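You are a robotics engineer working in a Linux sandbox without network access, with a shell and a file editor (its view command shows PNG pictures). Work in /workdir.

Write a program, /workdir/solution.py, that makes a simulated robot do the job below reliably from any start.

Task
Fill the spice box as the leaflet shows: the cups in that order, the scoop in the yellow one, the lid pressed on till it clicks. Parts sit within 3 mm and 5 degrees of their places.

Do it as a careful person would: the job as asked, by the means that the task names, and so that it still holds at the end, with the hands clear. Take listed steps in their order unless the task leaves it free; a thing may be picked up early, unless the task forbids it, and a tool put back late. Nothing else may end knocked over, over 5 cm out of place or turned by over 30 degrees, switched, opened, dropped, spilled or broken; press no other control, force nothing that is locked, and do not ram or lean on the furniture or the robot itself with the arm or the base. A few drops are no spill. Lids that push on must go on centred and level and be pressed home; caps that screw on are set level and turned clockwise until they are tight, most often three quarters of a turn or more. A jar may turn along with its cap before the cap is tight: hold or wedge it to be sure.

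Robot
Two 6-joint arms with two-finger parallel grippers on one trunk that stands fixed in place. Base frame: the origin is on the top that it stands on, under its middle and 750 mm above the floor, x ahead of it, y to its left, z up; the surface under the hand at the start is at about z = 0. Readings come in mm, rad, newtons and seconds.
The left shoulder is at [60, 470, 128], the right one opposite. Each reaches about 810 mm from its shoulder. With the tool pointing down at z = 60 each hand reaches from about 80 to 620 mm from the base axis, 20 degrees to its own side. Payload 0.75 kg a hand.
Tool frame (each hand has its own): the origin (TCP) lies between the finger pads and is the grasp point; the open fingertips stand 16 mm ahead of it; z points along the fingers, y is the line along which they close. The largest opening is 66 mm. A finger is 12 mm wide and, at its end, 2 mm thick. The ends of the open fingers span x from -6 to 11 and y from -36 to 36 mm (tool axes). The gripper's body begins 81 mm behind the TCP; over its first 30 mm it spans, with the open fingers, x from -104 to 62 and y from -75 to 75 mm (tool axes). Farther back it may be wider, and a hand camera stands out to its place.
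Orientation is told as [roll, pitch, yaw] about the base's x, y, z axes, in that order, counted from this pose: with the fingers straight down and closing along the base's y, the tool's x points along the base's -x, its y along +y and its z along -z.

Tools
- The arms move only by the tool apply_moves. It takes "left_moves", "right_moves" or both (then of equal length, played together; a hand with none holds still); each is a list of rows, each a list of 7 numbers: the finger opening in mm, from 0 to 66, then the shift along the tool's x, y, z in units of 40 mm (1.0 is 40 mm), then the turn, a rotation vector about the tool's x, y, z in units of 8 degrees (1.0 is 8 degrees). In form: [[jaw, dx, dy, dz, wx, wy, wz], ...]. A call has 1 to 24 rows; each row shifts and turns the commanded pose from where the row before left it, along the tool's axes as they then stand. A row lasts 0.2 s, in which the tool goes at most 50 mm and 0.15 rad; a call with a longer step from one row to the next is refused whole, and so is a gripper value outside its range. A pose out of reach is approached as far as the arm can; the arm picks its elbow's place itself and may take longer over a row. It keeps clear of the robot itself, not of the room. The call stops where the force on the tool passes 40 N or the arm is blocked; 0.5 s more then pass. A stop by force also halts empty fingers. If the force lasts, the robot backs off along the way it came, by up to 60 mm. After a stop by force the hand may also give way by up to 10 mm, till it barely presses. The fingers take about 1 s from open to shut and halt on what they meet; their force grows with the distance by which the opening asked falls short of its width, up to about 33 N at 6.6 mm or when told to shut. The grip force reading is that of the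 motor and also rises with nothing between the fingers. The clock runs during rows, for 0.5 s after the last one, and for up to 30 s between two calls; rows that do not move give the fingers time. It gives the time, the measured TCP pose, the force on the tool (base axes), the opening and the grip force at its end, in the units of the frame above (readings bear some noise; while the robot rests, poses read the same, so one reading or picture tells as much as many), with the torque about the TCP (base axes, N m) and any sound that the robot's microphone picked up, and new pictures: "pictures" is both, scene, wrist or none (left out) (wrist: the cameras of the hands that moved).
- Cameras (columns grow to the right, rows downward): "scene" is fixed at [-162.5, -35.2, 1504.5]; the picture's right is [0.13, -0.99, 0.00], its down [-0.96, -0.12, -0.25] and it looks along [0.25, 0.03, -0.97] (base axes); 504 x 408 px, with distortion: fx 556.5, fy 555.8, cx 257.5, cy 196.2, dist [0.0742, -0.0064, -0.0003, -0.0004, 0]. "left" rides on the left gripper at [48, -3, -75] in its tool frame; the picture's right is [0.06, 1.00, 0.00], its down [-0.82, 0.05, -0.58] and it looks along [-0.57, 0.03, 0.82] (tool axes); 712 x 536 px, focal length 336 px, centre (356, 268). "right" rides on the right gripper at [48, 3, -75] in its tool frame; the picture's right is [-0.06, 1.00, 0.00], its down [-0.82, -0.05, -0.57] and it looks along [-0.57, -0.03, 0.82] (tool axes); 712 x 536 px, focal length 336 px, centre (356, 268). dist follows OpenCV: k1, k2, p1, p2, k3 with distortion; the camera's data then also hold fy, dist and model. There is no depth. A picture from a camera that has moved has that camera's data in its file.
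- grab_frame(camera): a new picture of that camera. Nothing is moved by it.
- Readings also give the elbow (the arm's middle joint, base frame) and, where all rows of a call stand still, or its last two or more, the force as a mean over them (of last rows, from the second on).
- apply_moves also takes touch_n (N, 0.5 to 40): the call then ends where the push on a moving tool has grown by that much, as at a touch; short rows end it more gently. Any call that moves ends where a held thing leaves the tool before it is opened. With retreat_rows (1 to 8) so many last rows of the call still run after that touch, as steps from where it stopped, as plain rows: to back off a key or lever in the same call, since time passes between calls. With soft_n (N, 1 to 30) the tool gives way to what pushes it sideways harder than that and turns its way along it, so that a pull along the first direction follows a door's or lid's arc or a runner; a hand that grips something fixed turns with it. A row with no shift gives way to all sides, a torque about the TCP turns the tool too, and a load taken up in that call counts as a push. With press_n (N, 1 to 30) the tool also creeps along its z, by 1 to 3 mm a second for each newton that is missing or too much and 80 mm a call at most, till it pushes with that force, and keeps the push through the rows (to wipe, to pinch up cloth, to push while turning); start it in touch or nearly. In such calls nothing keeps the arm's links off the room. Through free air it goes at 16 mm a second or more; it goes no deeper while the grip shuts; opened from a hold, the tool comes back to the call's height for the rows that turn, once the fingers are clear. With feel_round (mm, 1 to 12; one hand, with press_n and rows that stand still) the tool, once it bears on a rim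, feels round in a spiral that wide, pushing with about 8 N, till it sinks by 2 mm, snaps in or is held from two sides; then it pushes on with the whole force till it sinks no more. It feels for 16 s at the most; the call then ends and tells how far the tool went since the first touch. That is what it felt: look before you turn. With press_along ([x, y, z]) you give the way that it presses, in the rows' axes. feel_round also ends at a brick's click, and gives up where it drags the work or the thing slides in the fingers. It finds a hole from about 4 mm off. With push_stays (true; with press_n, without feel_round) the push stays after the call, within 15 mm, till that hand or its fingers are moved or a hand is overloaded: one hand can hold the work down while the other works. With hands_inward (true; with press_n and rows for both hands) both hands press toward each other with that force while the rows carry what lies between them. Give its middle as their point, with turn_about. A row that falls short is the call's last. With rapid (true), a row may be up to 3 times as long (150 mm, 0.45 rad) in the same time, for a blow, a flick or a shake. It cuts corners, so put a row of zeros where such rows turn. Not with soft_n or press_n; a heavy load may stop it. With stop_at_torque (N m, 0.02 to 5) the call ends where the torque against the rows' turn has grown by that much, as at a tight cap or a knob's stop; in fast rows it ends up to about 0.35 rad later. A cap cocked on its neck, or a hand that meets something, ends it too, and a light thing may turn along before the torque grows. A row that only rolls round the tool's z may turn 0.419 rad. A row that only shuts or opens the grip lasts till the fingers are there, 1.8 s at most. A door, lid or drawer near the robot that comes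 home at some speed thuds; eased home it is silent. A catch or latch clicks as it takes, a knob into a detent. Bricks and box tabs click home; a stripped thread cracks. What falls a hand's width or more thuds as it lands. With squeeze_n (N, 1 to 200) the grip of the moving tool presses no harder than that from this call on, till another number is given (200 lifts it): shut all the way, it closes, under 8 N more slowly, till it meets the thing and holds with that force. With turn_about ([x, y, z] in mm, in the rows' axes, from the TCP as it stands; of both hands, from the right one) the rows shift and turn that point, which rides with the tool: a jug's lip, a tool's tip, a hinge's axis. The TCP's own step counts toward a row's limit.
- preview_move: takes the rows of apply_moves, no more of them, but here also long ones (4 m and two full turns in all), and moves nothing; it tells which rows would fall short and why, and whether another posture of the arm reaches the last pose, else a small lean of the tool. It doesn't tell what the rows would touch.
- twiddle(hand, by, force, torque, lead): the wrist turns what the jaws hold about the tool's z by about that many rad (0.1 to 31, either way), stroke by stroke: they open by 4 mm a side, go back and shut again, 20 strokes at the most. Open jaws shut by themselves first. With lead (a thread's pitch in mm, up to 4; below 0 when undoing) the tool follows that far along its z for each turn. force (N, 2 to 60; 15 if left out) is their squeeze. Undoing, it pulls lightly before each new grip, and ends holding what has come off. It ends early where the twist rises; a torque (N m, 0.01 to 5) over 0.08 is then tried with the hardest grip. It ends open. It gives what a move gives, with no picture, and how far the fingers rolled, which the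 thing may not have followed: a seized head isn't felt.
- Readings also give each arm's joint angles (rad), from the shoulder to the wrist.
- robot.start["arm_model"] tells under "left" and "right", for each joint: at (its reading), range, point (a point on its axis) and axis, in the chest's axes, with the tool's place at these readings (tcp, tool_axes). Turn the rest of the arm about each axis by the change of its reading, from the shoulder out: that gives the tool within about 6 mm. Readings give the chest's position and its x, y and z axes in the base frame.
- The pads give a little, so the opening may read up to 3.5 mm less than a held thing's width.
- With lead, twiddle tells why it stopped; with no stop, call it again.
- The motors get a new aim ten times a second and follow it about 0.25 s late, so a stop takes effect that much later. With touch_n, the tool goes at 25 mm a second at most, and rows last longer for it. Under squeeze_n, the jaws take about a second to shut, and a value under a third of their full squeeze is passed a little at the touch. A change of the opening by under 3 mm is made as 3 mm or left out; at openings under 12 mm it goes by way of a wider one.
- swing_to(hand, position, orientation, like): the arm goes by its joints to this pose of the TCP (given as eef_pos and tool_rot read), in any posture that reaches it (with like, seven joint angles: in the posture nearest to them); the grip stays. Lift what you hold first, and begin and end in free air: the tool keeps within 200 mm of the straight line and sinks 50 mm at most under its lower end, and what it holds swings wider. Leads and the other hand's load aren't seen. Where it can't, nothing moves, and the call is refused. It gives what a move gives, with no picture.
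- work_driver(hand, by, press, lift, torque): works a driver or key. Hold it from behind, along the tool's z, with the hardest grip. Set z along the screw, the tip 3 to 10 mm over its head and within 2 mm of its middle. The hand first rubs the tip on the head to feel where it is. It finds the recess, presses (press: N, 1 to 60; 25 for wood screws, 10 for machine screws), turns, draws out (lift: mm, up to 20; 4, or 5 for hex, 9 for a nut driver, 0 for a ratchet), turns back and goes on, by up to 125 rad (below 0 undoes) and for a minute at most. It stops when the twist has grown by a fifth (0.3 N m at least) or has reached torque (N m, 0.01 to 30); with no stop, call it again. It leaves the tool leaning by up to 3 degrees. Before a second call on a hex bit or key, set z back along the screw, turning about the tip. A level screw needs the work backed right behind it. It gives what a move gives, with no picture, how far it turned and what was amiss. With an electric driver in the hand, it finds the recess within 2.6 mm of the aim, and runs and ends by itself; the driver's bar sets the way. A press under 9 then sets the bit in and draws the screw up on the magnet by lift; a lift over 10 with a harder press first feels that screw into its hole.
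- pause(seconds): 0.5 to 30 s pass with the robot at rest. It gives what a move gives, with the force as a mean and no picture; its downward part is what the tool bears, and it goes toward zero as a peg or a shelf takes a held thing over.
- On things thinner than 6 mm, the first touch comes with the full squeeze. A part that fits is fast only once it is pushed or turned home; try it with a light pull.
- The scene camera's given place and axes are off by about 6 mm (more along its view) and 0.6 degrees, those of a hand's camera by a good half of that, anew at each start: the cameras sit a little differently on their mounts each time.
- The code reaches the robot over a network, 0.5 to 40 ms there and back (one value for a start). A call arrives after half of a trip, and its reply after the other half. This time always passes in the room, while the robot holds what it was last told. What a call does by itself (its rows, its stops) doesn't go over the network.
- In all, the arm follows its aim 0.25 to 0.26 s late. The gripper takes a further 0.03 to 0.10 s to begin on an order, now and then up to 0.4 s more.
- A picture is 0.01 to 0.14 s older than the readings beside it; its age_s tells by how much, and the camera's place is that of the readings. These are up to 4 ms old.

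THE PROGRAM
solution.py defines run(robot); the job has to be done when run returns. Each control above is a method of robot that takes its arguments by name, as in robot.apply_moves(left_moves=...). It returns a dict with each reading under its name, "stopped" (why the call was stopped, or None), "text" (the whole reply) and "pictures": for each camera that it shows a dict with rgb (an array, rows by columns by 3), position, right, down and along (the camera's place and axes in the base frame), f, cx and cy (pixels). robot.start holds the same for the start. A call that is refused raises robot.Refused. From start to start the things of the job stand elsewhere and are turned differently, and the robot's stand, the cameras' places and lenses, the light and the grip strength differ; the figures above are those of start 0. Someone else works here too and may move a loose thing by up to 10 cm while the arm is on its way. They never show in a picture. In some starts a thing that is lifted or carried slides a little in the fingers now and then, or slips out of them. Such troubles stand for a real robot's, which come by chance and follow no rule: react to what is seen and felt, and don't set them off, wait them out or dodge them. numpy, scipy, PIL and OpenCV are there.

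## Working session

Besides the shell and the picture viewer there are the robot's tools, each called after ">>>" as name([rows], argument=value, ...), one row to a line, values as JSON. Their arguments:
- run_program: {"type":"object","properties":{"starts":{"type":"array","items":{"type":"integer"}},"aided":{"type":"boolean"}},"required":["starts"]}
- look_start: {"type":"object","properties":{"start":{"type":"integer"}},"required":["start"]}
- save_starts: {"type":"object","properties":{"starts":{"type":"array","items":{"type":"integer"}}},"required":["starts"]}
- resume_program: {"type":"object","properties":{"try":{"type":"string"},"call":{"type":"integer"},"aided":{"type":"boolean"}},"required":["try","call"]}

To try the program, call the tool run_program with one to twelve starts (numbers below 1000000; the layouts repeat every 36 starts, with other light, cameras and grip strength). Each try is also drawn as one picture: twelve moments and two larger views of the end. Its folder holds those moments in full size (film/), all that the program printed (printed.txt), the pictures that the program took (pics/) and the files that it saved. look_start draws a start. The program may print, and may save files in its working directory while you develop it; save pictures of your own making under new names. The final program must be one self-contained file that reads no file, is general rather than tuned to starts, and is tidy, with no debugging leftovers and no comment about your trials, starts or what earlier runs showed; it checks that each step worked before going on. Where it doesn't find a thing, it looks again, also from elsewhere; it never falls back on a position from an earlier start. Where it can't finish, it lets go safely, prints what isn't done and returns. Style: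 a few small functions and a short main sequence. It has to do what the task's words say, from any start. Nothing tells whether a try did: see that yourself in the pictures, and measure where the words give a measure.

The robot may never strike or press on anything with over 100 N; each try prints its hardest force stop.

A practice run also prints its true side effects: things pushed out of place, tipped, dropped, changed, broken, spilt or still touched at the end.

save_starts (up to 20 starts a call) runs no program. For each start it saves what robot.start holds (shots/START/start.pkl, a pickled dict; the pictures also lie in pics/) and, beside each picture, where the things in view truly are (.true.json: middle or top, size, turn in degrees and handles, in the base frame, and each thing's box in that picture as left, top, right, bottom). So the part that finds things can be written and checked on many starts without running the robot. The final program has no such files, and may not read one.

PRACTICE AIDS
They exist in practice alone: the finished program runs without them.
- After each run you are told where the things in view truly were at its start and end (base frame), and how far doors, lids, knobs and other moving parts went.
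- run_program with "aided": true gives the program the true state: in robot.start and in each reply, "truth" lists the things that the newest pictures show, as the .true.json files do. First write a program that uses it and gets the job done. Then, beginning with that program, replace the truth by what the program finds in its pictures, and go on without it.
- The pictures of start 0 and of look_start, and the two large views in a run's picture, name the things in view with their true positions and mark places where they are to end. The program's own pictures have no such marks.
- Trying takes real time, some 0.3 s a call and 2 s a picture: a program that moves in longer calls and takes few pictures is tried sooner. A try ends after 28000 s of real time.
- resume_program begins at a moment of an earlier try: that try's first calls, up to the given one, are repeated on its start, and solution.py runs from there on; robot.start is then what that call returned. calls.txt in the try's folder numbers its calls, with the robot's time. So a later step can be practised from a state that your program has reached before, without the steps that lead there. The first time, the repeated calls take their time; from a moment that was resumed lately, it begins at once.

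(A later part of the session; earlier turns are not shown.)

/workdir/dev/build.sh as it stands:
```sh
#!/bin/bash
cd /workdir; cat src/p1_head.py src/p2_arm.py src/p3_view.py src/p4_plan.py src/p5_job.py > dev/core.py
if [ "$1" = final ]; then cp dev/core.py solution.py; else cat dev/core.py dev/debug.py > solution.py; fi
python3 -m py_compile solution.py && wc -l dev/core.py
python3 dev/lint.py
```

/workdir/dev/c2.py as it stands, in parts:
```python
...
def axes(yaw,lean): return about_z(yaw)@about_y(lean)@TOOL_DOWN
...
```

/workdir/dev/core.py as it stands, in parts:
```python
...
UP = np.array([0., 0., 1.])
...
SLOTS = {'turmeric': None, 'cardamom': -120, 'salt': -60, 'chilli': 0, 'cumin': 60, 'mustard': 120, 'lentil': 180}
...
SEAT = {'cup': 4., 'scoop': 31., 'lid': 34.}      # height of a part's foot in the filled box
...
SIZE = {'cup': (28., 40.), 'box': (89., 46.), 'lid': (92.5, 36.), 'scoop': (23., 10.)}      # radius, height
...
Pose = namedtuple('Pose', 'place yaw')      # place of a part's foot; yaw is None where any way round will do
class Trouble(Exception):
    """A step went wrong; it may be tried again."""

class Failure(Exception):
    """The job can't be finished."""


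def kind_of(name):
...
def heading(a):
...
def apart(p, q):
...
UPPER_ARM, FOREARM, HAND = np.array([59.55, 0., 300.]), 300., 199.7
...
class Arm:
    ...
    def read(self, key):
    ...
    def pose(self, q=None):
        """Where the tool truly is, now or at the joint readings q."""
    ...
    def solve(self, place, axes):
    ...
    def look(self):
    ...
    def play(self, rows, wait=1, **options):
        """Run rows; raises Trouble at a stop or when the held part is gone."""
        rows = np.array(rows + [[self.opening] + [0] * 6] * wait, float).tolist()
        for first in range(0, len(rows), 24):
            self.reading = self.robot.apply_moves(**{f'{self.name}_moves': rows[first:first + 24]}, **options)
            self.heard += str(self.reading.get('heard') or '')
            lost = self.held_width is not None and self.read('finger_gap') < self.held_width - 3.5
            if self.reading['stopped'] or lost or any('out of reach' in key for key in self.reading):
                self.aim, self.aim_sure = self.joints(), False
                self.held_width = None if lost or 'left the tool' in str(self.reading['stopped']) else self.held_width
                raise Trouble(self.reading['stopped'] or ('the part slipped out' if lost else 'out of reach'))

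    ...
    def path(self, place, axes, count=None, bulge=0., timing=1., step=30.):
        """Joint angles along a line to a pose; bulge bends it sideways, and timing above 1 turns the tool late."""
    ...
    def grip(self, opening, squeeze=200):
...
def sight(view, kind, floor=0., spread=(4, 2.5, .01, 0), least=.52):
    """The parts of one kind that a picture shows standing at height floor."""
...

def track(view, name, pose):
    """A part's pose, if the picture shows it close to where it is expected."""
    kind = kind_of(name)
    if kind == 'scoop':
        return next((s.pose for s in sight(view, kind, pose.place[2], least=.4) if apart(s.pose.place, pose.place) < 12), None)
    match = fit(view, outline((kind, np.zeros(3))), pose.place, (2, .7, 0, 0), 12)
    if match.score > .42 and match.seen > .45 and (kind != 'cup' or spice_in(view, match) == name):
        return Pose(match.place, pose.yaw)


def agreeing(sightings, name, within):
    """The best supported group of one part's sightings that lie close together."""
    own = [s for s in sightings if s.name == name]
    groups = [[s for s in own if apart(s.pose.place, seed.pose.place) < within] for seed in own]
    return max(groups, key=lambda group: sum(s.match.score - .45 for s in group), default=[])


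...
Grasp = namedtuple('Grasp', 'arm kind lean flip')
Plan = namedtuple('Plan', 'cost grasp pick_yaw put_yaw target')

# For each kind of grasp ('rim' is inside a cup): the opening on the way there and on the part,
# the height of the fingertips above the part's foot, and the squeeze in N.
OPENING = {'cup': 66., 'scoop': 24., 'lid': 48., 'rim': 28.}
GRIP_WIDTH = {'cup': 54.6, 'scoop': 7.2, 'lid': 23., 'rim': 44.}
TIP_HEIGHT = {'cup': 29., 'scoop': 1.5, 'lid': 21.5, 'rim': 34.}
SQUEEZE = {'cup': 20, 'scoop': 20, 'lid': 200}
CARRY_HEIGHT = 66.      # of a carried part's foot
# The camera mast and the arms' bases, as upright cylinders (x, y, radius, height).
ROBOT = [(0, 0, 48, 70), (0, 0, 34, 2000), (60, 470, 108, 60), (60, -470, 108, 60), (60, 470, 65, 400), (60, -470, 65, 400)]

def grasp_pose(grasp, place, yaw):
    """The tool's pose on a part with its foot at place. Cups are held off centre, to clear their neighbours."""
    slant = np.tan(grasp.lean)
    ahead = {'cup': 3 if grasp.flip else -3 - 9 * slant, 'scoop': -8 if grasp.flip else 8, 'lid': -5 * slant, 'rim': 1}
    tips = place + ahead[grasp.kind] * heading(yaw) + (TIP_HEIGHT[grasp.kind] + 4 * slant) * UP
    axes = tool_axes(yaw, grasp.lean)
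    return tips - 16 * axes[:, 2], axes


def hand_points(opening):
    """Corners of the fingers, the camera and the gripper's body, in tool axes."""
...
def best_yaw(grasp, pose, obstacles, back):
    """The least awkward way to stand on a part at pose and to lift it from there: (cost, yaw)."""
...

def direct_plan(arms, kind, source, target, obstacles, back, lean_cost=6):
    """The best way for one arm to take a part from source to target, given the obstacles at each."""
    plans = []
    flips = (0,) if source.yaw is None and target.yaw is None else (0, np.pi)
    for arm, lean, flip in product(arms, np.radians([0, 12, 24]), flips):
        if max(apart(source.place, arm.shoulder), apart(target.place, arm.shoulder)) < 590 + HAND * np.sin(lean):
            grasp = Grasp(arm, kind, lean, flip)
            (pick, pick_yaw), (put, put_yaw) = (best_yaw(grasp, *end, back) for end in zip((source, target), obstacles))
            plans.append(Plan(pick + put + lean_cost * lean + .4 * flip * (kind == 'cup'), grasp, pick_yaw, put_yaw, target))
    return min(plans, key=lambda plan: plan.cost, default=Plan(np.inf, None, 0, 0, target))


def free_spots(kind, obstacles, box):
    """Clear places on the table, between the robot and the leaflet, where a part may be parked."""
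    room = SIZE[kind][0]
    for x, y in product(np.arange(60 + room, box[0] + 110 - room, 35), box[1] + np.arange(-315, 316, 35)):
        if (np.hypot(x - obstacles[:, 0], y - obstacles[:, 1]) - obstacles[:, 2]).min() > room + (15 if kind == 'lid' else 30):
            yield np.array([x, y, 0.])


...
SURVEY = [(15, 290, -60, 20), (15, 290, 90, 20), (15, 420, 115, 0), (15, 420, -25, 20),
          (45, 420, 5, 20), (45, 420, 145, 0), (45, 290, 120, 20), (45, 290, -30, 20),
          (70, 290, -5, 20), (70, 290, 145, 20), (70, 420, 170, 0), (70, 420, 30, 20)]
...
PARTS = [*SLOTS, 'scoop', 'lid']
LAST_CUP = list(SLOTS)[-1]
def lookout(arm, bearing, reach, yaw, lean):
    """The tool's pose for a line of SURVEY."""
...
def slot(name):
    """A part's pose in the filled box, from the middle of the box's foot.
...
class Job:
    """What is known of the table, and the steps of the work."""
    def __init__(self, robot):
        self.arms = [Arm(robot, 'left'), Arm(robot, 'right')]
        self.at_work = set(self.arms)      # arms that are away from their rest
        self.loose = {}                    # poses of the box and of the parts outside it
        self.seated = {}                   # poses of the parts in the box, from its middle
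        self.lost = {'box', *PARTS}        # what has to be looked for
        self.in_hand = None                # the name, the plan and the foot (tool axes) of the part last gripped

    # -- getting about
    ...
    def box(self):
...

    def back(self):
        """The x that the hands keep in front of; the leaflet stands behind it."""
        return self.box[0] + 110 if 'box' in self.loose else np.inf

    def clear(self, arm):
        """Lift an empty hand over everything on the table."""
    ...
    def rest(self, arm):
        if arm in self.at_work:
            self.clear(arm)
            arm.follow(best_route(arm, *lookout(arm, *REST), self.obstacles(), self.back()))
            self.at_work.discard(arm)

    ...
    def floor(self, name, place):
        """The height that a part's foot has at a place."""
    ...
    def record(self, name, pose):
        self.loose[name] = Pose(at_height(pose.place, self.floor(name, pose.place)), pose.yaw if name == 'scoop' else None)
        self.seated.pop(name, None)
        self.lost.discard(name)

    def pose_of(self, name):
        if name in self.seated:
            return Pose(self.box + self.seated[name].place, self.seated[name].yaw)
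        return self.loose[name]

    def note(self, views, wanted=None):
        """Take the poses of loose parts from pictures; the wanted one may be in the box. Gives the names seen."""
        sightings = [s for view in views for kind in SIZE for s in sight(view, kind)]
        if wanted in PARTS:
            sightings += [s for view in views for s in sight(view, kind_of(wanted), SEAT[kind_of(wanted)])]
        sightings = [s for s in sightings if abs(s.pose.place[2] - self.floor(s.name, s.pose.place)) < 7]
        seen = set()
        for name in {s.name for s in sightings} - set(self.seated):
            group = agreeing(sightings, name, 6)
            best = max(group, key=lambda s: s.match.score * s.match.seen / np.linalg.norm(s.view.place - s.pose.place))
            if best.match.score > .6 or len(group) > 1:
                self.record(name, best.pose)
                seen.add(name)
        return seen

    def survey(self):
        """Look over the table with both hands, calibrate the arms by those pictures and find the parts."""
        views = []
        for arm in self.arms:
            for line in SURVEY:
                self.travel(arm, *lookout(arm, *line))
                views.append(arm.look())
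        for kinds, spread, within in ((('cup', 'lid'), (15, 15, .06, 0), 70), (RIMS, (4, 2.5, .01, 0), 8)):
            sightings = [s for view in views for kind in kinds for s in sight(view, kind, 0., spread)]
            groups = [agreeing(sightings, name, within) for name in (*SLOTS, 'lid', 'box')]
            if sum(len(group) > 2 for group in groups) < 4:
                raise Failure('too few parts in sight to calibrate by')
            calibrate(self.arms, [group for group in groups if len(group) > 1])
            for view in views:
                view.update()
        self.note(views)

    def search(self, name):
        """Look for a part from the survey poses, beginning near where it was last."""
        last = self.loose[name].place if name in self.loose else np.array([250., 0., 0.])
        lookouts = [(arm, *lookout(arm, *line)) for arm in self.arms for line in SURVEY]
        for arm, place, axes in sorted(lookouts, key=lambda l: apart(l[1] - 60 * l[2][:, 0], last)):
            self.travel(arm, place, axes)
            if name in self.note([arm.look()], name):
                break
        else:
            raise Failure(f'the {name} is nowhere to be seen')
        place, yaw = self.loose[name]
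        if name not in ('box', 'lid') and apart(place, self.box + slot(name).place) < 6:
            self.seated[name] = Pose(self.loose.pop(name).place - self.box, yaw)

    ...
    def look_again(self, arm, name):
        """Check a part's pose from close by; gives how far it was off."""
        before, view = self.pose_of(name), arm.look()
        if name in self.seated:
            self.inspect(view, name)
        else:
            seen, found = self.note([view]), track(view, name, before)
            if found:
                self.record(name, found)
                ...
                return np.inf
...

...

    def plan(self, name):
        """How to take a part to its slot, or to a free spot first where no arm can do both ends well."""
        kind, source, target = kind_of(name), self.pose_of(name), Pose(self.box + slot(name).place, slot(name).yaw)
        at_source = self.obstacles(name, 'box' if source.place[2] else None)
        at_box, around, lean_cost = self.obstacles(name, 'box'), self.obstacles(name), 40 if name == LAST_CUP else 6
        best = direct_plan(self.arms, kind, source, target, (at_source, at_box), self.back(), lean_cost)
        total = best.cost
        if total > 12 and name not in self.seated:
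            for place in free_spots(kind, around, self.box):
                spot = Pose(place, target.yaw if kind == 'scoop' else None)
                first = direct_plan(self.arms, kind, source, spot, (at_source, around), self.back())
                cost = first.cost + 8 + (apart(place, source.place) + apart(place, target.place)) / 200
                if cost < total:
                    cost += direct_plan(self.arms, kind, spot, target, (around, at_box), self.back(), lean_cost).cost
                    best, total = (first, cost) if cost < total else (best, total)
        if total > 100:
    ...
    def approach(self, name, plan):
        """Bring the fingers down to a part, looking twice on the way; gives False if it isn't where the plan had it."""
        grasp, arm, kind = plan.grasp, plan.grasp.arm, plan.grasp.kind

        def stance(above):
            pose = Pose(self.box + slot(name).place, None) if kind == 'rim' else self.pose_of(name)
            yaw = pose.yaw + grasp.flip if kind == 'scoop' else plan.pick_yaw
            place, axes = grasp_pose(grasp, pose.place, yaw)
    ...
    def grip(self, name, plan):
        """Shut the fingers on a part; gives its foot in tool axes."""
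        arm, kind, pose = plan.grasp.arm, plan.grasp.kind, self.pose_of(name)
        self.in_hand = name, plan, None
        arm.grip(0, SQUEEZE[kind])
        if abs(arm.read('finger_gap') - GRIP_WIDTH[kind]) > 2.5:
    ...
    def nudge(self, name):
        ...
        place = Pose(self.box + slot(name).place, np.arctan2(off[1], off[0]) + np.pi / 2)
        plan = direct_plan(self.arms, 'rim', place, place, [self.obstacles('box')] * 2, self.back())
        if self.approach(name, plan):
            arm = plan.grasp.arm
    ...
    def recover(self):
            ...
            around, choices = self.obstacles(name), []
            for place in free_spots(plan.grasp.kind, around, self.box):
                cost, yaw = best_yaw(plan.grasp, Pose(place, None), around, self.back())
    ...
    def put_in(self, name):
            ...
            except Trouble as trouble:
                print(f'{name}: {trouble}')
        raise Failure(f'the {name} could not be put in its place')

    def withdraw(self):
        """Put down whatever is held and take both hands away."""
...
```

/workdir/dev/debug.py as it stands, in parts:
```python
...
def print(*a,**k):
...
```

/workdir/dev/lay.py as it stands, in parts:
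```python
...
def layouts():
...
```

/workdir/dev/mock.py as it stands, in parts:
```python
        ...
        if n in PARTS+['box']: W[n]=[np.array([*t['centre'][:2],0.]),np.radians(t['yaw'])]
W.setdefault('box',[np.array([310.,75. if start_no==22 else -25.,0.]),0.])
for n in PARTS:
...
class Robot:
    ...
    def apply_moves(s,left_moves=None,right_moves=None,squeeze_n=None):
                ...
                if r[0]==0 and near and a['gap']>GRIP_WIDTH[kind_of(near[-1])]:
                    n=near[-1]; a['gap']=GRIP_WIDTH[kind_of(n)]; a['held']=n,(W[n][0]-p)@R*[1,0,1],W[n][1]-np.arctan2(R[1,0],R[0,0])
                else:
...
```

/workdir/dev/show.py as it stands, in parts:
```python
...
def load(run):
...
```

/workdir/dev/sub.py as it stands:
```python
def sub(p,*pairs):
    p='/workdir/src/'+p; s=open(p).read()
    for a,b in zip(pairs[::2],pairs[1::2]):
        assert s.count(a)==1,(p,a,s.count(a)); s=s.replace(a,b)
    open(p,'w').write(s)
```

```bash
cd /workdir; for d in runs/018_* runs/016_*; do echo $d held: $(grep "reach 20" $d/out.txt | grep -o "score [0-9.]*" | cut -c7- | sort -n | head -5 | tr '\n' ' ') '| rim:' $(grep "fit 96 reach 8 " $d/out.txt | grep -o "score [0-9.]* seen [0-9.]*" | sort -k2 -n | head -6 | awk '{printf "%s/%s ",$2,$4}'); done; grep -n -A22 "> nudge" runs/018_start29/out.txt | cut -c1-200 | tail -14;  grep -n -A30 "> nudge" runs/018_start29/out.txt | cut -c1-200 | tail -9
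```

```text
runs/018_start1 held: 0.52 0.54 0.65 0.65 0.67 | rim: 0.47/0.42 0.49/0.71 0.51/0.65 0.52/0.69 0.54/0.65 0.55/0.33
runs/018_start17 held: 0.49 0.70 | rim: 0.45/0.41 0.47/0.53 0.48/0.57 0.50/0.64
runs/018_start24 held: 0.54 0.55 0.61 0.63 0.67 | rim: 0.46/0.44 0.55/0.34 0.58/0.65 0.59/0.66 0.61/0.66 0.61/0.69
runs/018_start28 held: 0.53 0.55 0.55 0.58 0.58 | rim: 0.44/0.38 0.49/0.70 0.52/0.64 0.52/0.64 0.53/0.61 0.54/0.64
runs/018_start29 held: 0.46 0.47 0.56 0.59 0.60 | rim: 0.45/0.56 0.47/0.51 0.51/0.28 0.52/0.54 0.54/0.71 0.55/0.64
runs/018_start31 held: 0.47 0.55 0.64 0.64 0.66 | rim: 0.45/0.42 0.49/0.65 0.52/0.43 0.52/0.69 0.53/0.49 0.53/0.62
runs/018_start32 held: 0.55 0.58 0.59 0.64 0.72 | rim: 0.42/0.41 0.45/0.41 0.53/0.65 0.55/0.62 0.56/0.51 0.56/0.71
runs/018_start33 held: 0.55 0.63 0.66 0.68 0.68 | rim: 0.42/0.43 0.48/0.69 0.54/0.65 0.57/0.52 0.59/0.29 0.59/0.55
runs/016_start1 held: 0.43 0.45 0.57 0.64 0.64 | rim:
runs/016_start14 held: 0.60 0.60 0.61 0.61 0.65 | rim:
runs/016_start3 held: 0.52 0.55 0.56 0.57 0.66 | rim:
runs/016_start5 held: 0.52 0.66 0.67 0.68 0.73 | rim:
296-           TRUE turm[0. 0. 0.] card[-0.4  1.6  0. ] salt[0.4 1.6 0. ] chil[0.8 1.  0. ]
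297- 424 #267     follow  r 4 [289.  -78.6  77.2] e [ 0.5  1.  -0.8] x [ 2 -2  0 -9  2  7] +++--- F [1.4, 4.2, 3.2]
298- 425 #269     look view 46 right
299- 425 #269     fit 288 reach 14 at [317.1  -30.43   0.84] shift [-0.29 -0.11  0.84] tilt [-0.  -0.1  0. ] score 0.51 seen 0.86
300- 425 #269     fit 96 reach 8 at [317.   -30.47   1.75] shift [-0.1  -0.03  0.91] tilt [0. 0. 0.] score 0.54 seen 0.71
301- 425 #269     fit 96 reach 6 at [317.   -30.47   1.75] shift [-0.11 -0.07  0.82] tilt [0. 0. 0.] score 0.54 seen 0.71
302- 425 #269     inspect turm[-0.  -0.1] card[-0.5  2. ] salt[-0.3  0.8] chil[0.9 0.4] 
303-           TRUE turm[0. 0. 0.] card[-0.4  1.6  0. ] salt[0.4 1.6 0. ] chil[0.8 1.  0. ]
304- 427 #270     grip (28.0,) gap 28.1 0.1 [288.9 -78.9  76.1] F [0.9, 1.4, 3.8]
305- 428 #271     follow ~ r 2 [290.  -79.6  68.3] e [ 0.3 -0.5  0.2] x [ 2 -5  3 -6 -1  7] +++--- F [1.9, 1.7, 3.8]
306- 429 #272     follow ~ r 2 [289.3 -79.   61.3] e [0.5 0.4 0.9] x [ 2 -4  3 -9  1  7] ++++-- F [1.3, 2.1, 4.1]
307- 430 #273     follow ~ r 2 [288.6 -80.3  53.8] e [-1.   0.4 -0.2] x [  2  -3   0 -11   0  10] +++--- F [0.8, 2.5, 3.5]
308- 431 #274     follow ~ r 2 [289.3 -79.6  52.8] e [-0.   0.1 -1. ] x [  2  -3  -3 -11   6  12] ++---+ F [-2.4, -3.0, 2.8]
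309- 432 #275     follow ~ r 2 [289.1 -80.3  52.5] e [-0.8 -0.1 -1.5] x [  2  -4  -6 -11   8   6] ++--++ F [-4.5, -7.1, -0.4]
309- 432 #275     follow ~ r 2 [289.1 -80.3  52.5] e [-0.8 -0.1 -1.5] x [  2  -4  -6 -11   8   6] ++--++ F [-4.5, -7.1, -0.4]
310- 433 #276     follow ~ r 2 [288.8 -80.8  52.6] e [-1.3 -0.1 -1.4] x [  2  -4 -12 -10   9   6] ++--++ F [-6.2, -10.0, -0.4]
311- 434 #277     follow ~ r 2 [289.5 -79.6  54.8] e [-0.  -0.1  0.8] x [  2  -4  -8 -10   3   5] ++--++ F [-6.6, -10.4, -0.9]
312- 434 #277     glide True miss [ 0.1 -0.1  0.8] tilt [-0.   0.4  0.5]
313- 437 #278    grip (44.0,) gap 42.0 0.1 [289.7 -78.8  54.6] F [2.1, 4.5, 3.5]
314- 438 #279    grip (28.0,) gap 28.1 0.0 [289.4 -79.   54.7] F [-1.9, -3.1, -0.4]
315- 440 #280    follow  r 6 [287.8 -80.9 101. ] e [-2.5  0.5 -4. ] x [  2  -2 -11  -8   3   4] +---++ F [-0.6, -1.9, -6.8]
316- 441 #281    grip (66,) gap 66.1 0.2 [287.9 -80.7 101.8] F [-1.1, -0.4, -6.9]
317- 442 #283    look view 47 right
```

```bash
cd /workdir; cp -r src dev/src_v3; cd dev; cat > e1.py <<'E'
from sub import sub
sub('p1_head.py',
'''class Failure(Exception):''','''class OutOfReach(Trouble):
    """The arm can't get to a pose."""


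class Failure(Exception):''')
sub('p2_arm.py',
'''                raise Trouble(self.reading['stopped'] or ('the part slipped out' if lost else 'out of reach'))''',
'''                if self.reading['stopped'] or lost:
                    raise Trouble(self.reading['stopped'] or 'the part slipped out')
                raise OutOfReach('the arm does not get there')''')
sub('p3_view.py',
'''def track(view, name, pose):''','''def sight_all(view, wanted=None):
    """All parts that a picture shows on the table, and those of the wanted one's kind in the box."""
    floors = [(kind, 0.) for kind in SIZE] + [(kind, z) for kind, z in SEAT.items() if kind == kind_of(wanted)]
    return [s for kind, floor in floors for s in sight(view, kind, floor, least={'cup': .45, 'scoop': .33}.get(kind, .52))]


def track(view, name, pose):''',
'''        return next((s.pose for s in sight(view, kind, pose.place[2], least=.4) if apart(s.pose.place, pose.place) < 12), None)''',
'''        poses = [s.pose for s in sight(view, kind, pose.place[2], least=.27)]
        return next((found for found in poses if apart(found.place, pose.place) < 12), None)''',
"match.score > .42 and","match.score > .31 and",
"sum(s.match.score - .45 for s in group)","sum((s.match.score - .25) ** 2 for s in group)")
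sub('p4_plan.py',
'''# For each kind of grasp ('rim' is inside a cup): the opening on the way there and on the part,
# the height of the fingertips above the part's foot, and the squeeze in N.
OPENING = {'cup': 66., 'scoop': 24., 'lid': 48., 'rim': 28.}
GRIP_WIDTH = {'cup': 54.6, 'scoop': 7.2, 'lid': 23., 'rim': 44.}
TIP_HEIGHT = {'cup': 29., 'scoop': 1.5, 'lid': 21.5, 'rim': 34.}
SQUEEZE = {'cup': 20, 'scoop': 20, 'lid': 200}''',
'''# For each kind of grasp ('ends' is along the scoop, 'rim' inside a cup): the opening on the way there and on the part,
# the height of the fingertips above the part's foot, and the squeeze in N.
OPENING = {'cup': 66., 'scoop': 24., 'ends': 58., 'lid': 48., 'rim': 28.}
GRIP_WIDTH = {'cup': 54.6, 'scoop': 7.2, 'ends': 44., 'lid': 23., 'rim': 44.}
TIP_HEIGHT = {'cup': 29., 'scoop': 1.5, 'ends': 1.5, 'lid': 21.5, 'rim': 34.}
SQUEEZE = {'cup': 20, 'scoop': 20, 'ends': 14, 'lid': 200}''',
"ROBOT = [(0, 0, 48, 70), (0, 0, 34, 2000), (60, 470, 108, 60), (60, -470, 108, 60), (60, 470, 65, 400), (60, -470, 65, 400)]",
"ROBOT = [(0, 0, 48, 70), (0, 0, 34, 2000), (60, 470, 118, 76), (60, -470, 118, 76), (60, 470, 55, 400), (60, -470, 55, 400)]",
'''    ahead = {'cup': 3 if grasp.flip else -3 - 9 * slant, 'scoop': -8 if grasp.flip else 8, 'lid': -5 * slant, 'rim': 1}
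    tips = place + ahead[grasp.kind] * heading(yaw)''',
'''    ahead = {'cup': 3 if grasp.flip else -3 - 9 * slant, 'scoop': -8 if grasp.flip else 8, 'lid': -5 * slant, 'rim': 1}
    tips = place + ahead.get(grasp.kind, 0) * heading(yaw)''',
'''def direct_plan(arms, kind, source, target, obstacles, back, lean_cost=6):
    """The best way for one arm to take a part from source to target, given the obstacles at each."""
    plans = []
    flips = (0,) if source.yaw is None and target.yaw is None else (0, np.pi)
    for arm, lean, flip in product(arms, np.radians([0, 12, 24]), flips):
        if max(apart(source.place, arm.shoulder), apart(target.place, arm.shoulder)) < 590 + HAND * np.sin(lean):
            grasp = Grasp(arm, kind, lean, flip)
            (pick, pick_yaw), (put, put_yaw) = (best_yaw(grasp, *end, back) for end in zip((source, target), obstacles))
            plans.append(Plan(pick + put + lean_cost * lean + .4 * flip * (kind == 'cup'), grasp, pick_yaw, put_yaw, target))
    return min(plans, key=lambda plan: plan.cost, default=Plan(np.inf, None, 0, 0, target))
''','''def grasps(arms, kind, source, target):
    """The ways to hold a part between two poses; there are more of them for a move on the open table."""
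    on_table = source.place[2] == target.place[2] == 0
    holds = [(kind, 0)] + [(kind, np.pi)] * (source.yaw is not None or target.yaw is not None)
    holds += [('ends', np.pi / 2), ('ends', -np.pi / 2)] * (kind == 'scoop' and bool(on_table))
    for arm, lean, (hold, flip) in product(arms, np.radians([0, 12, 24, 36][:3 + on_table]), holds):
        if max(apart(source.place, arm.shoulder), apart(target.place, arm.shoulder)) < 590 + HAND * np.sin(lean):
            yield Grasp(arm, hold, lean, flip)


def direct_plan(choices, source, target, obstacles, back, lean_cost=6):
    """The best of some grasps to take a part from source to target with, given the obstacles at each."""
    plans = [Plan(np.inf, None, 0, 0, target)]
    for grasp in choices:
        (pick, pick_yaw), (put, put_yaw) = (best_yaw(grasp, *end, back) for end in zip((source, target), obstacles))
        cost = pick + put + lean_cost * grasp.lean + {'cup': .4 * grasp.flip, 'ends': 5}.get(grasp.kind, 0)
        plans.append(Plan(cost, grasp, pick_yaw, put_yaw, target))
    return min(plans, key=lambda plan: plan.cost)
''')
sub('p5_job.py',
'''        self.in_hand = None                # the name, the plan and the foot (tool axes) of the part last gripped
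''','''        self.in_hand = None                # the name, the plan and the foot (tool axes) of the part last gone for
        self.barred = set()                # parts with a grasp that the arm could not reach
        self.back = np.inf                 # the x that the hands keep in front of; the leaflet stands behind it
''',
'''    def back(self):
        """The x that the hands keep in front of; the leaflet stands behind it."""
        return self.box[0] + 110 if 'box' in self.loose else np.inf

''','',
'''        self.lost.discard(name)

    def pose_of''','''        self.lost.discard(name)
        if name == 'box' and self.back == np.inf:
            self.back = pose.place[0] + 110

    def pose_of''',
'''    def note(self, views, wanted=None):
        """Take the poses of loose parts from pictures; the wanted one may be in the box. Gives the names seen."""
        sightings = [s for view in views for kind in SIZE for s in sight(view, kind)]
        if wanted in PARTS:
            sightings += [s for view in views for s in sight(view, kind_of(wanted), SEAT[kind_of(wanted)])]
        sightings = [s for s in sightings if abs(s.pose.place[2] - self.floor(s.name, s.pose.place)) < 7]
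        seen = set()
        for name in {s.name for s in sightings} - set(self.seated):
            group = agreeing(sightings, name, 6)
            best = max(group, key=lambda s: s.match.score * s.match.seen / np.linalg.norm(s.view.place - s.pose.place))
            if best.match.score > .6 or len(group) > 1:
                self.record(name, best.pose)
                seen.add(name)
        return seen
''','''    def plausible(self, sighting):
        """Whether a sighting stands at a fitting height, and is no picture on the leaflet nor the lid taken for the box."""
        name, place = sighting.name, sighting.pose.place
        if place[0] > self.back + 50 and abs(place[1] - self.box[1]) < 230 and sighting.match.score < .6:
            return False
        if name == 'box' and 'lid' not in self.lost and apart(place, self.pose_of('lid').place) < 100:
            return 'lid' in self.seated
        return abs(place[2] - self.floor(name, place)) < 7

    def note(self, sightings):
        """Take the poses of loose parts from a clear sighting or from two that agree; gives the names seen."""
        seen = set()
        for name in (name for name in ('lid', 'box', 'scoop', *SLOTS) if name not in self.seated):
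            group = agreeing([s for s in sightings if self.plausible(s)], name, 6)
            if len(group) > 1 or any(s.match.score > .6 for s in group):
                best = max(group, key=lambda s: s.match.score * s.match.seen / np.linalg.norm(s.view.place - s.pose.place))
                self.record(name, best.pose)
                seen.add(name)
        return seen
''',
"        self.note(views)\n","        self.note([s for view in views for s in sight_all(view)])\n",
'''        lookouts = [(arm, *lookout(arm, *line)) for arm in self.arms for line in SURVEY]
''','''        lookouts, sightings = [(arm, *lookout(arm, *line)) for arm in self.arms for line in SURVEY], []
''',
'''            if name in self.note([arm.look()], name):
''','''            sightings += sight_all(arm.look(), name)
            if name in self.note(sightings):
''',
"self.note([view]), track","self.note(sight_all(view)), track",
'''    def plan(self, name):
        """How to take a part to its slot, or to a free spot first where no arm can do both ends well."""
        kind, source, target = kind_of(name), self.pose_of(name), Pose(self.box + slot(name).place, slot(name).yaw)
        at_source = self.obstacles(name, 'box' if source.place[2] else None)
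        at_box, around, lean_cost = self.obstacles(name, 'box'), self.obstacles(name), 40 if name == LAST_CUP else 6
        best = direct_plan(self.arms, kind, source, target, (at_source, at_box), self.back(), lean_cost)
        total = best.cost
        if total > 12 and name not in self.seated:
            for place in free_spots(kind, around, self.box):
                spot = Pose(place, target.yaw if kind == 'scoop' else None)
                first = direct_plan(self.arms, kind, source, spot, (at_source, around), self.back())
                cost = first.cost + 8 + (apart(place, source.place) + apart(place, target.place)) / 200
                if cost < total:
                    cost += direct_plan(self.arms, kind, spot, target, (around, at_box), self.back(), lean_cost).cost
''','''    def leg(self, name, kind, source, target):
        """The best plan for one arm to take a part from source to target."""
        choices = [grasp for grasp in grasps(self.arms, kind, source, target) if (name, grasp) not in self.barred]
        obstacles = [self.obstacles(name, 'box' if pose.place[2] else None) for pose in (source, target)]
        return direct_plan(choices, source, target, obstacles, self.back, 40 if name == LAST_CUP and target.place[2] else 6)

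    def plan(self, name):
        """How to take a part to its slot, or to a free spot first where no arm can do both ends well."""
        kind, source, target = kind_of(name), self.pose_of(name), Pose(self.box + slot(name).place, slot(name).yaw)
        best = self.leg(name, kind, source, target)
        total = best.cost
        if total > 12 and name not in self.seated:
            for place in free_spots(kind, self.obstacles(name), self.back):
                spot = Pose(place, target.yaw if kind == 'scoop' else None)
                first = self.leg(name, kind, source, spot)
                cost = first.cost + 8 + (apart(place, source.place) + apart(place, target.place)) / 200
                if cost < total:
                    cost += self.leg(name, kind, spot, target).cost
''',
'''        grasp, arm, kind = plan.grasp, plan.grasp.arm, plan.grasp.kind
''','''        grasp, arm, kind = plan.grasp, plan.grasp.arm, plan.grasp.kind
        self.in_hand = name, plan, None
''',
"grasp.flip if kind == 'scoop' else plan.pick_yaw","grasp.flip if name == 'scoop' else plan.pick_yaw",
'''        self.in_hand = name, plan, None
        arm.grip(0,''','''        arm.grip(0,''',
"        plan = direct_plan(self.arms, 'rim', place, place, [self.obstacles('box')] * 2, self.back())\n","        plan = self.leg(name, 'rim', place, place)\n",
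"free_spots(plan.grasp.kind, around, self.box)","free_spots(kind_of(name), around, self.back)",
'''                print(f'{name}: {trouble}')
''','''                print(f'{name}: {trouble}')
                if isinstance(trouble, OutOfReach) and self.in_hand:
                    self.barred.add((self.in_hand[0], self.in_hand[1].grasp))
''')
sub('p4_plan.py','def free_spots(kind, obstacles, box):','def free_spots(kind, obstacles, back):',
'np.arange(60 + room, box[0] + 110 - room, 35), box[1] + np.arange(-315, 316, 35)','np.arange(60 + room, back - room, 35), np.arange(-315, 386, 35)')
p='/workdir/src/p5_job.py'; s=open(p).read().replace('self.back()','self.back'); open(p,'w').write(s)
E
python3 e1.py && cd .. && dev/build.sh && cat > dev/pl.py <<'E'
import sys,pickle,types,time; sys.path.insert(0,'/workdir/dev')
from core import *
Lo=pickle.load(open('/workdir/dev/layouts.pkl','rb')); start=pickle.load(open('/workdir/shots/1/start.pkl','rb'))
def mk(s):
    L=Lo[s]; j=Job(types.SimpleNamespace(start=start))
    j.record('box',Pose(np.array(L['box']['centre']) if 'box' in L else np.array([310.,75 if s==22 else -25,0]),None))
    for n in PARTS: j.record(n,Pose(np.array(L[n]['centre'],float),np.radians(L[n]['yaw'])))
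    return j
if __name__=='__main__':
  for s in map(int,sys.argv[1:]) if len(sys.argv)>1 else range(36):
    j=mk(s); o=[]
    for n in PARTS:
        for k in range(4):
            t=time.time(); p=j.plan(n); t=time.time()-t; g=p.grasp
            if p.cost>6 or not p.target.place[2] or k: o.append('%s:%s%s l%d c%.0f%s'%(n[:4],g.arm.name[0],'E' if g.kind=='ends' else '',round(np.degrees(g.lean)),p.cost,'' if p.target.place[2] else ' park%s %.0fs'%(p.target.place[:2].astype(int).tolist(),t)))
            if p.target.place[2]: break
            j.record(n,p.target)
        del j.loose[n]; j.seated[n]=slot(n)
    print(s,' | '.join(o),flush=True)
E
cd dev; (python3 pl.py $(seq 0 17) > /tmp/pa.txt & python3 pl.py $(seq 18 35) > /tmp/pb.txt; wait); cat /tmp/pa.txt /tmp/pb.txt
```

```text
1121 dev/core.py
0 
1 
2 
3 
4 
5 salt:r l36 c4 park[123, -210] 2s | salt:r l0 c0
6 
7 
8 turm:r l36 c4 park[193, -245] 3s | turm:r l0 c0 | lent:l l36 c4 park[158, 175] 6s | lent:l l0 c0 | scoo:r l24 c25
9 lent:l l24 c3 park[333, 140] 6s | lent:l l0 c0
10 
11 scoo:r l12 c5 park[188, -35] 1s | scoo:l l0 c0
12 
13 scoo:r l24 c6
14 
15 
16 
17 scoo:r l12 c8
18 scoo:r l24 c9
19 scoo:r l12 c11
20 
21 
22 lent:l l36 c4 park[158, 210] 4s | lent:l l0 c0
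23 
24 scoo:r l12 c19
25 
26 
27 
28 turm:r l36 c4 park[193, -210] 2s | turm:r l0 c0
29 salt:r l36 c9 park[158, -210] 2s | salt:r l0 c0
30 
31 chil:l l24 c9 | scoo:rE l36 c12 park[83, -210] 0s | scoo:r l0 c0
32 salt:r l0 c0 park[158, -70] 5s | salt:l l0 c1
33 salt:r l36 c7 park[123, 0] 3s | salt:l l0 c1 | lent:l l0 c7
34 
35 
```

```bash
cd /workdir/dev; cat > pl2.py <<'E'
from pl import *
np.set_printoptions(precision=1,suppress=True,linewidth=200)
def parts(arm,place,axes,hand,obstacles,back):
    q, points = arm.solve(place, axes), place + hand @ axes.T
    level = np.hypot(points[:, :1] - obstacles[:, 0], points[:, 1:2] - obstacles[:, 1]) - obstacles[:, 2]
    C=np.maximum(level, points[:, 2:] - obstacles[:, 3]); k=np.unravel_index(C.argmin(),C.shape)
    behind = (points[:, 0] - .577 * points[:, 2]).max() - max(back, place[0] - 10)
    return 'cl %.0f %s/%s q5 %.2f q4 %.2f behind %.0f str %.0f'%(C.min(),hand[k[0]],obstacles[k[1]],q[5],q[4],behind,np.linalg.norm(place - HAND * axes[:, 2] - arm.shoulder))
s=int(sys.argv[1]); n=sys.argv[2]; j=mk(s)
for m in PARTS[:PARTS.index(n)]: del j.loose[m]; j.seated[m]=slot(m)
src=j.loose[n]; print(src.place,np.degrees(src.yaw or 0),'bearing from right base',np.degrees(np.arctan2(src.place[1]+470,src.place[0]-60)))
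R=[]
for g in grasps(j.arms,kind_of(n),src,Pose(np.zeros(3),src.yaw)):
    c,y=best_yaw(g,src,j.obstacles(n),j.back); R.append((c,g,y))
for c,g,y in sorted(R,key=lambda r:r[0])[:6]:
    print('%.1f'%c,g.arm.name,g.kind,np.degrees([g.lean,g.flip,y]),parts(g.arm,*grasp_pose(g,src.place,y),hand_points(OPENING[g.kind]),j.obstacles(n),j.back))
E
python3 pl2.py 8 scoop; python3 pl2.py 31 scoop; python3 pl2.py 24 scoop;python3 pl2.py 19 scoop; python3 pl2.py 29 salt
```

```text
[ 182. -403.    0.] 78.0 bearing from right base 28.774724638821795
13.7 right ends [ 36. -90. -12.] cl -2 [  7. -32.  16.]/[  60. -470.  118.   76.] q5 0.23 q4 1.22 behind -97 str 254
22.1 right scoop [24.  0. 78.] cl -8 [ 20.  57. -28.]/[  60. -470.  118.   76.] q5 -0.36 q4 1.07 behind -164 str 226
27.8 right ends [ 24. -90. -12.] cl -12 [ 20. -74. -28.]/[  60. -470.  118.   76.] q5 0.31 q4 1.07 behind -119 str 225
29.0 right scoop [36.  0. 78.] cl -12 [-104.  -75.  -81.]/[ 363.  -249.    92.5   36. ] q5 -0.26 q4 1.21 behind -146 str 254
38.3 right scoop [12.  0. 78.] cl -17 [ 20.  57. -28.]/[  60. -470.  118.   76.] q5 -0.53 q4 0.93 behind -181 str 198
47.9 right ends [ 12. -90. -12.] cl -22 [ 20. -74. -28.]/[  60. -470.  118.   76.] q5 0.45 q4 0.94 behind -147 str 195
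[ 113. -348.    0.] -16.0 bearing from right base 66.51860931739232
3.3 right ends [36. 90. 74.] cl 9 [ 7. 32. 16.]/[  60. -470.  118.   76.] q5 -0.04 q4 1.25 behind -209 str 264
9.6 right ends [24. 90. 74.] cl 8 [ 7. 32. 16.]/[  60. -470.  118.   76.] q5 -0.06 q4 1.10 behind -226 str 232
54.4 right scoop [ 36.   0. -16.] cl -24 [ 20. -57. -28.]/[  60. -470.  118.   76.] q5 0.41 q4 1.11 behind -156 str 208
54.8 right scoop [ 24.   0. -16.] cl -24 [ 20. -57. -28.]/[  60. -470.  118.   76.] q5 0.61 q4 1.00 behind -178 str 188
81.4 right scoop [ 12.   0. -16.] cl -28 [-15. -57. -28.]/[  60. -470.  118.   76.] q5 0.92 q4 0.89 behind -205 str 172
107.0 right scoop [ 36. 180. 164.] cl -42 [-15.  57. -28.]/[  60. -470.  118.   76.] q5 -0.50 q4 1.05 behind -295 str 174
[449. -90.   0.] 76.0 bearing from right base 44.329468824745724
4.6 right ends [ 12.  90. 166.] cl 22 [-15.  74. -28.]/[ 361.  -260.    92.5   36. ] q5 -1.97 q4 1.13 behind 25 str 529
9.6 right ends [  0.  90. 166.] cl 23 [-15.  74. -28.]/[ 361.  -260.    92.5   36. ] q5 -2.12 q4 1.30 behind 37 str 551
12.5 right ends [ 24.  90. 166.] cl 4 [-104.    0.  -81.]/[311. -25.  89.  46.] q5 -1.75 q4 1.01 behind 27 str 508
15.4 right scoop [ 24. 180. 256.] cl 6 [ 20. -57. -28.]/[311. -25.  89.  46.] q5 2.28 q4 0.76 behind 38 str 483
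18.1 right scoop [ 12. 180. 256.] cl 4 [ 20. -57. -28.]/[311. -25.  89.  46.] q5 2.49 q4 1.02 behind 40 str 520
20.9 right scoop [  0. 180. 256.] cl 4 [ 20. -57. -28.]/[311. -25.  89.  46.] q5 2.60 q4 1.33 behind 44 str 558
[ 180. -342.    0.] -94.0 bearing from right base 46.8476102659946
0.0 right scoop [ 36. 180.  86.] cl 30 [ 20.  57. -28.]/[  60. -470.  118.   76.] q5 -0.26 q4 1.25 behind -169 str 283
0.0 right scoop [ 24. 180.  86.] cl 21 [ 20.  57. -28.]/[  60. -470.  118.   76.] q5 -0.34 q4 1.09 behind -186 str 253
0.2 right ends [36. 90. -4.] cl 18 [ 20. -74. -28.]/[  60. -470.  118.   76.] q5 0.32 q4 1.22 behind -108 str 278
3.6 right ends [24. 90. -4.] cl 9 [ 20. -74. -28.]/[  60. -470.  118.   76.] q5 0.43 q4 1.07 behind -130 str 251
9.4 right scoop [ 12. 180.  86.] cl 11 [ 20.  57. -28.]/[  60. -470.  118.   76.] q5 -0.47 q4 0.93 behind -202 str 222
11.1 right ends [12. 90. -4.] cl 0 [ 20. -74. -28.]/[  60. -470.  118.   76.] q5 0.60 q4 0.91 behind -158 str 224
[  84. -335.    0.] 0.0 bearing from right base 79.91940201245768
5.6 right cup [36.  0. 75.] cl 6 [  7. -36.  16.]/[  60. -470.  118.   76.] q5 0.03 q4 1.36 behind -258 str 266
38.8 right cup [24.  0. 60.] cl -2 [  7. -36.  16.]/[  60. -470.  118.   76.] q5 0.17 q4 1.23 behind -252 str 237
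199.0 right cup [12.  0. 60.] cl -1 [ 12. -51.  -8.]/[  60. -470.  118.   76.] q5 0.24 q4 1.10 behind -272 str 208
451.1 right cup [  0.   0. 180.] cl -23 [-10.  51.  -8.]/[  60. -470.  118.   76.] q5 -1.77 q4 0.97 behind -325 str 180
```

```bash
cd /workdir/dev; cat > e2.py <<'E'
from sub import sub
sub('p4_plan.py',
'''    ahead = {'cup': 3 if grasp.flip else -3 - 9 * slant, 'scoop': -8 if grasp.flip else 8, 'lid': -5 * slant, 'rim': 1}
    tips = place + ahead.get(grasp.kind, 0) * heading(yaw) + (TIP_HEIGHT[grasp.kind] + 4 * slant) * UP
''','''    ahead = {'cup': 3 if grasp.flip else -3 - 9 * slant, 'lid': -5 * slant, 'rim': 1}.get(grasp.kind, 0)
    tips = place + ahead * heading(yaw) + (TIP_HEIGHT[grasp.kind] + 4 * slant) * UP
    if grasp.kind == 'scoop':
        tips += (8 + 8 * abs(np.sin(grasp.flip))) * heading(yaw - grasp.flip)
''',
'''    holds += [('ends', np.pi / 2), ('ends', -np.pi / 2)] * (kind == 'scoop' and bool(on_table))
''','''    if kind == 'scoop' and on_table:
        holds += [('ends' if abs(flip) == 90 else kind, np.radians(flip)) for flip in range(-150, 151, 60)]
''',
'''        cost = pick + put + lean_cost * grasp.lean + {'cup': .4 * grasp.flip, 'ends': 5}.get(grasp.kind, 0)
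''','''        cost = pick + put + lean_cost * grasp.lean + .4 * grasp.flip * (grasp.kind == 'cup') + 4 * abs(np.sin(grasp.flip))
''')
E
python3 e2.py && ./build.sh; python3 pl.py 8 11 13 17 18 19 24 31; python3 pl2.py 8 scoop; sed -i "s/^W.setdefault('box'/for n,t in pickle.load(open('\/workdir\/dev\/layouts.pkl','rb'))[start_no%36].items():\n    if n in PARTS+['box']: W[n]=[np.array([*t['centre'][:2],0.]),np.radians(t['yaw'])]\nW.setdefault('box'/" mock.py; for s in 8 31 17; do python3 mock.py $s 1 .15; done
```

```text
1124 dev/core.py
8 turm:r l36 c4 park[193, -245] 2s | turm:r l0 c0 | lent:l l36 c4 park[158, 175] 5s | lent:l l0 c0 | scoo:r l12 c4 park[118, -140] 1s | scoo:r l0 c0
11 scoo:r l12 c5 park[188, -35] 1s | scoo:l l0 c0
13 scoo:r l24 c6
17 scoo:r l12 c8
18 scoo:r l24 c9
19 scoo:r l12 c11
24 scoo:r l12 c19
31 chil:l l24 c9 | scoo:rE l36 c11 park[83, -210] 1s | scoo:r l0 c0
[ 182. -403.    0.] 78.0 bearing from right base 28.774724638821795
0.8 right scoop [ 12. -30.  48.] cl 15 [ 20.  57. -28.]/[  60. -470.  118.   76.] q5 -0.17 q4 0.95 behind -142 str 209
1.1 right scoop [ 24. -30.  48.] cl 14 [-104.    0.  -81.]/[ 363.  -249.    92.5   36. ] q5 -0.12 q4 1.11 behind -118 str 244
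8.3 right scoop [  0. -30.  48.] cl 4 [ 70.  20. -62.]/[  60. -470.  118.   76.] q5 -0.27 q4 0.80 behind -167 str 172
13.7 right ends [ 36. -90. -12.] cl -2 [  7. -32.  16.]/[  60. -470.  118.   76.] q5 0.23 q4 1.22 behind -97 str 254
22.1 right scoop [24.  0. 78.] cl -8 [ 20.  57. -28.]/[  60. -470.  118.   76.] q5 -0.36 q4 1.07 behind -164 str 226
22.5 right scoop [ 36. -30.  48.] cl -8 [-104.  -40.  -81.]/[ 363.  -249.    92.5   36. ] q5 -0.09 q4 1.26 behind -98 str 276
lid: the held thing left the tool
mock 8 t 565 worst 0.8
cardamom: the held thing left the tool
scoop: the fingers missed the scoop
scoop: the fingers missed the scoop
scoop: the fingers missed the scoop
scoop: the fingers missed the scoop
scoop: the fingers missed the scoop
scoop: the fingers missed the scoop
scoop: the fingers missed the scoop
Stopped: the scoop could not be put in its place. Not done: scoop, lid.
mock 31 t 598 worst 380.0
cardamom: the held thing left the tool
scoop: the held thing left the tool
mock 17 t 516 worst 0.8
```

```bash
cd /workdir/dev; sed -i "s/a\['gap'\]=GRIP_WIDTH\[kind_of(n)\]; a\['held'\]/a['gap']=GRIP_WIDTH['ends' if n=='scoop' and a['gap']>50 else kind_of(n)]; a['held']/" mock.py; python3 mock.py 31 1 .15; python3 mock.py 22 2 .3; awk 'length>130' core.py
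```

```text
cardamom: the held thing left the tool
mock 31 t 532 worst 1.7
salt: the held thing left the tool
salt: the held thing left the tool
chilli: the held thing left the tool
chilli: the held thing left the tool
lid: the held thing left the tool
mock 22 t 612 worst 0.8
```

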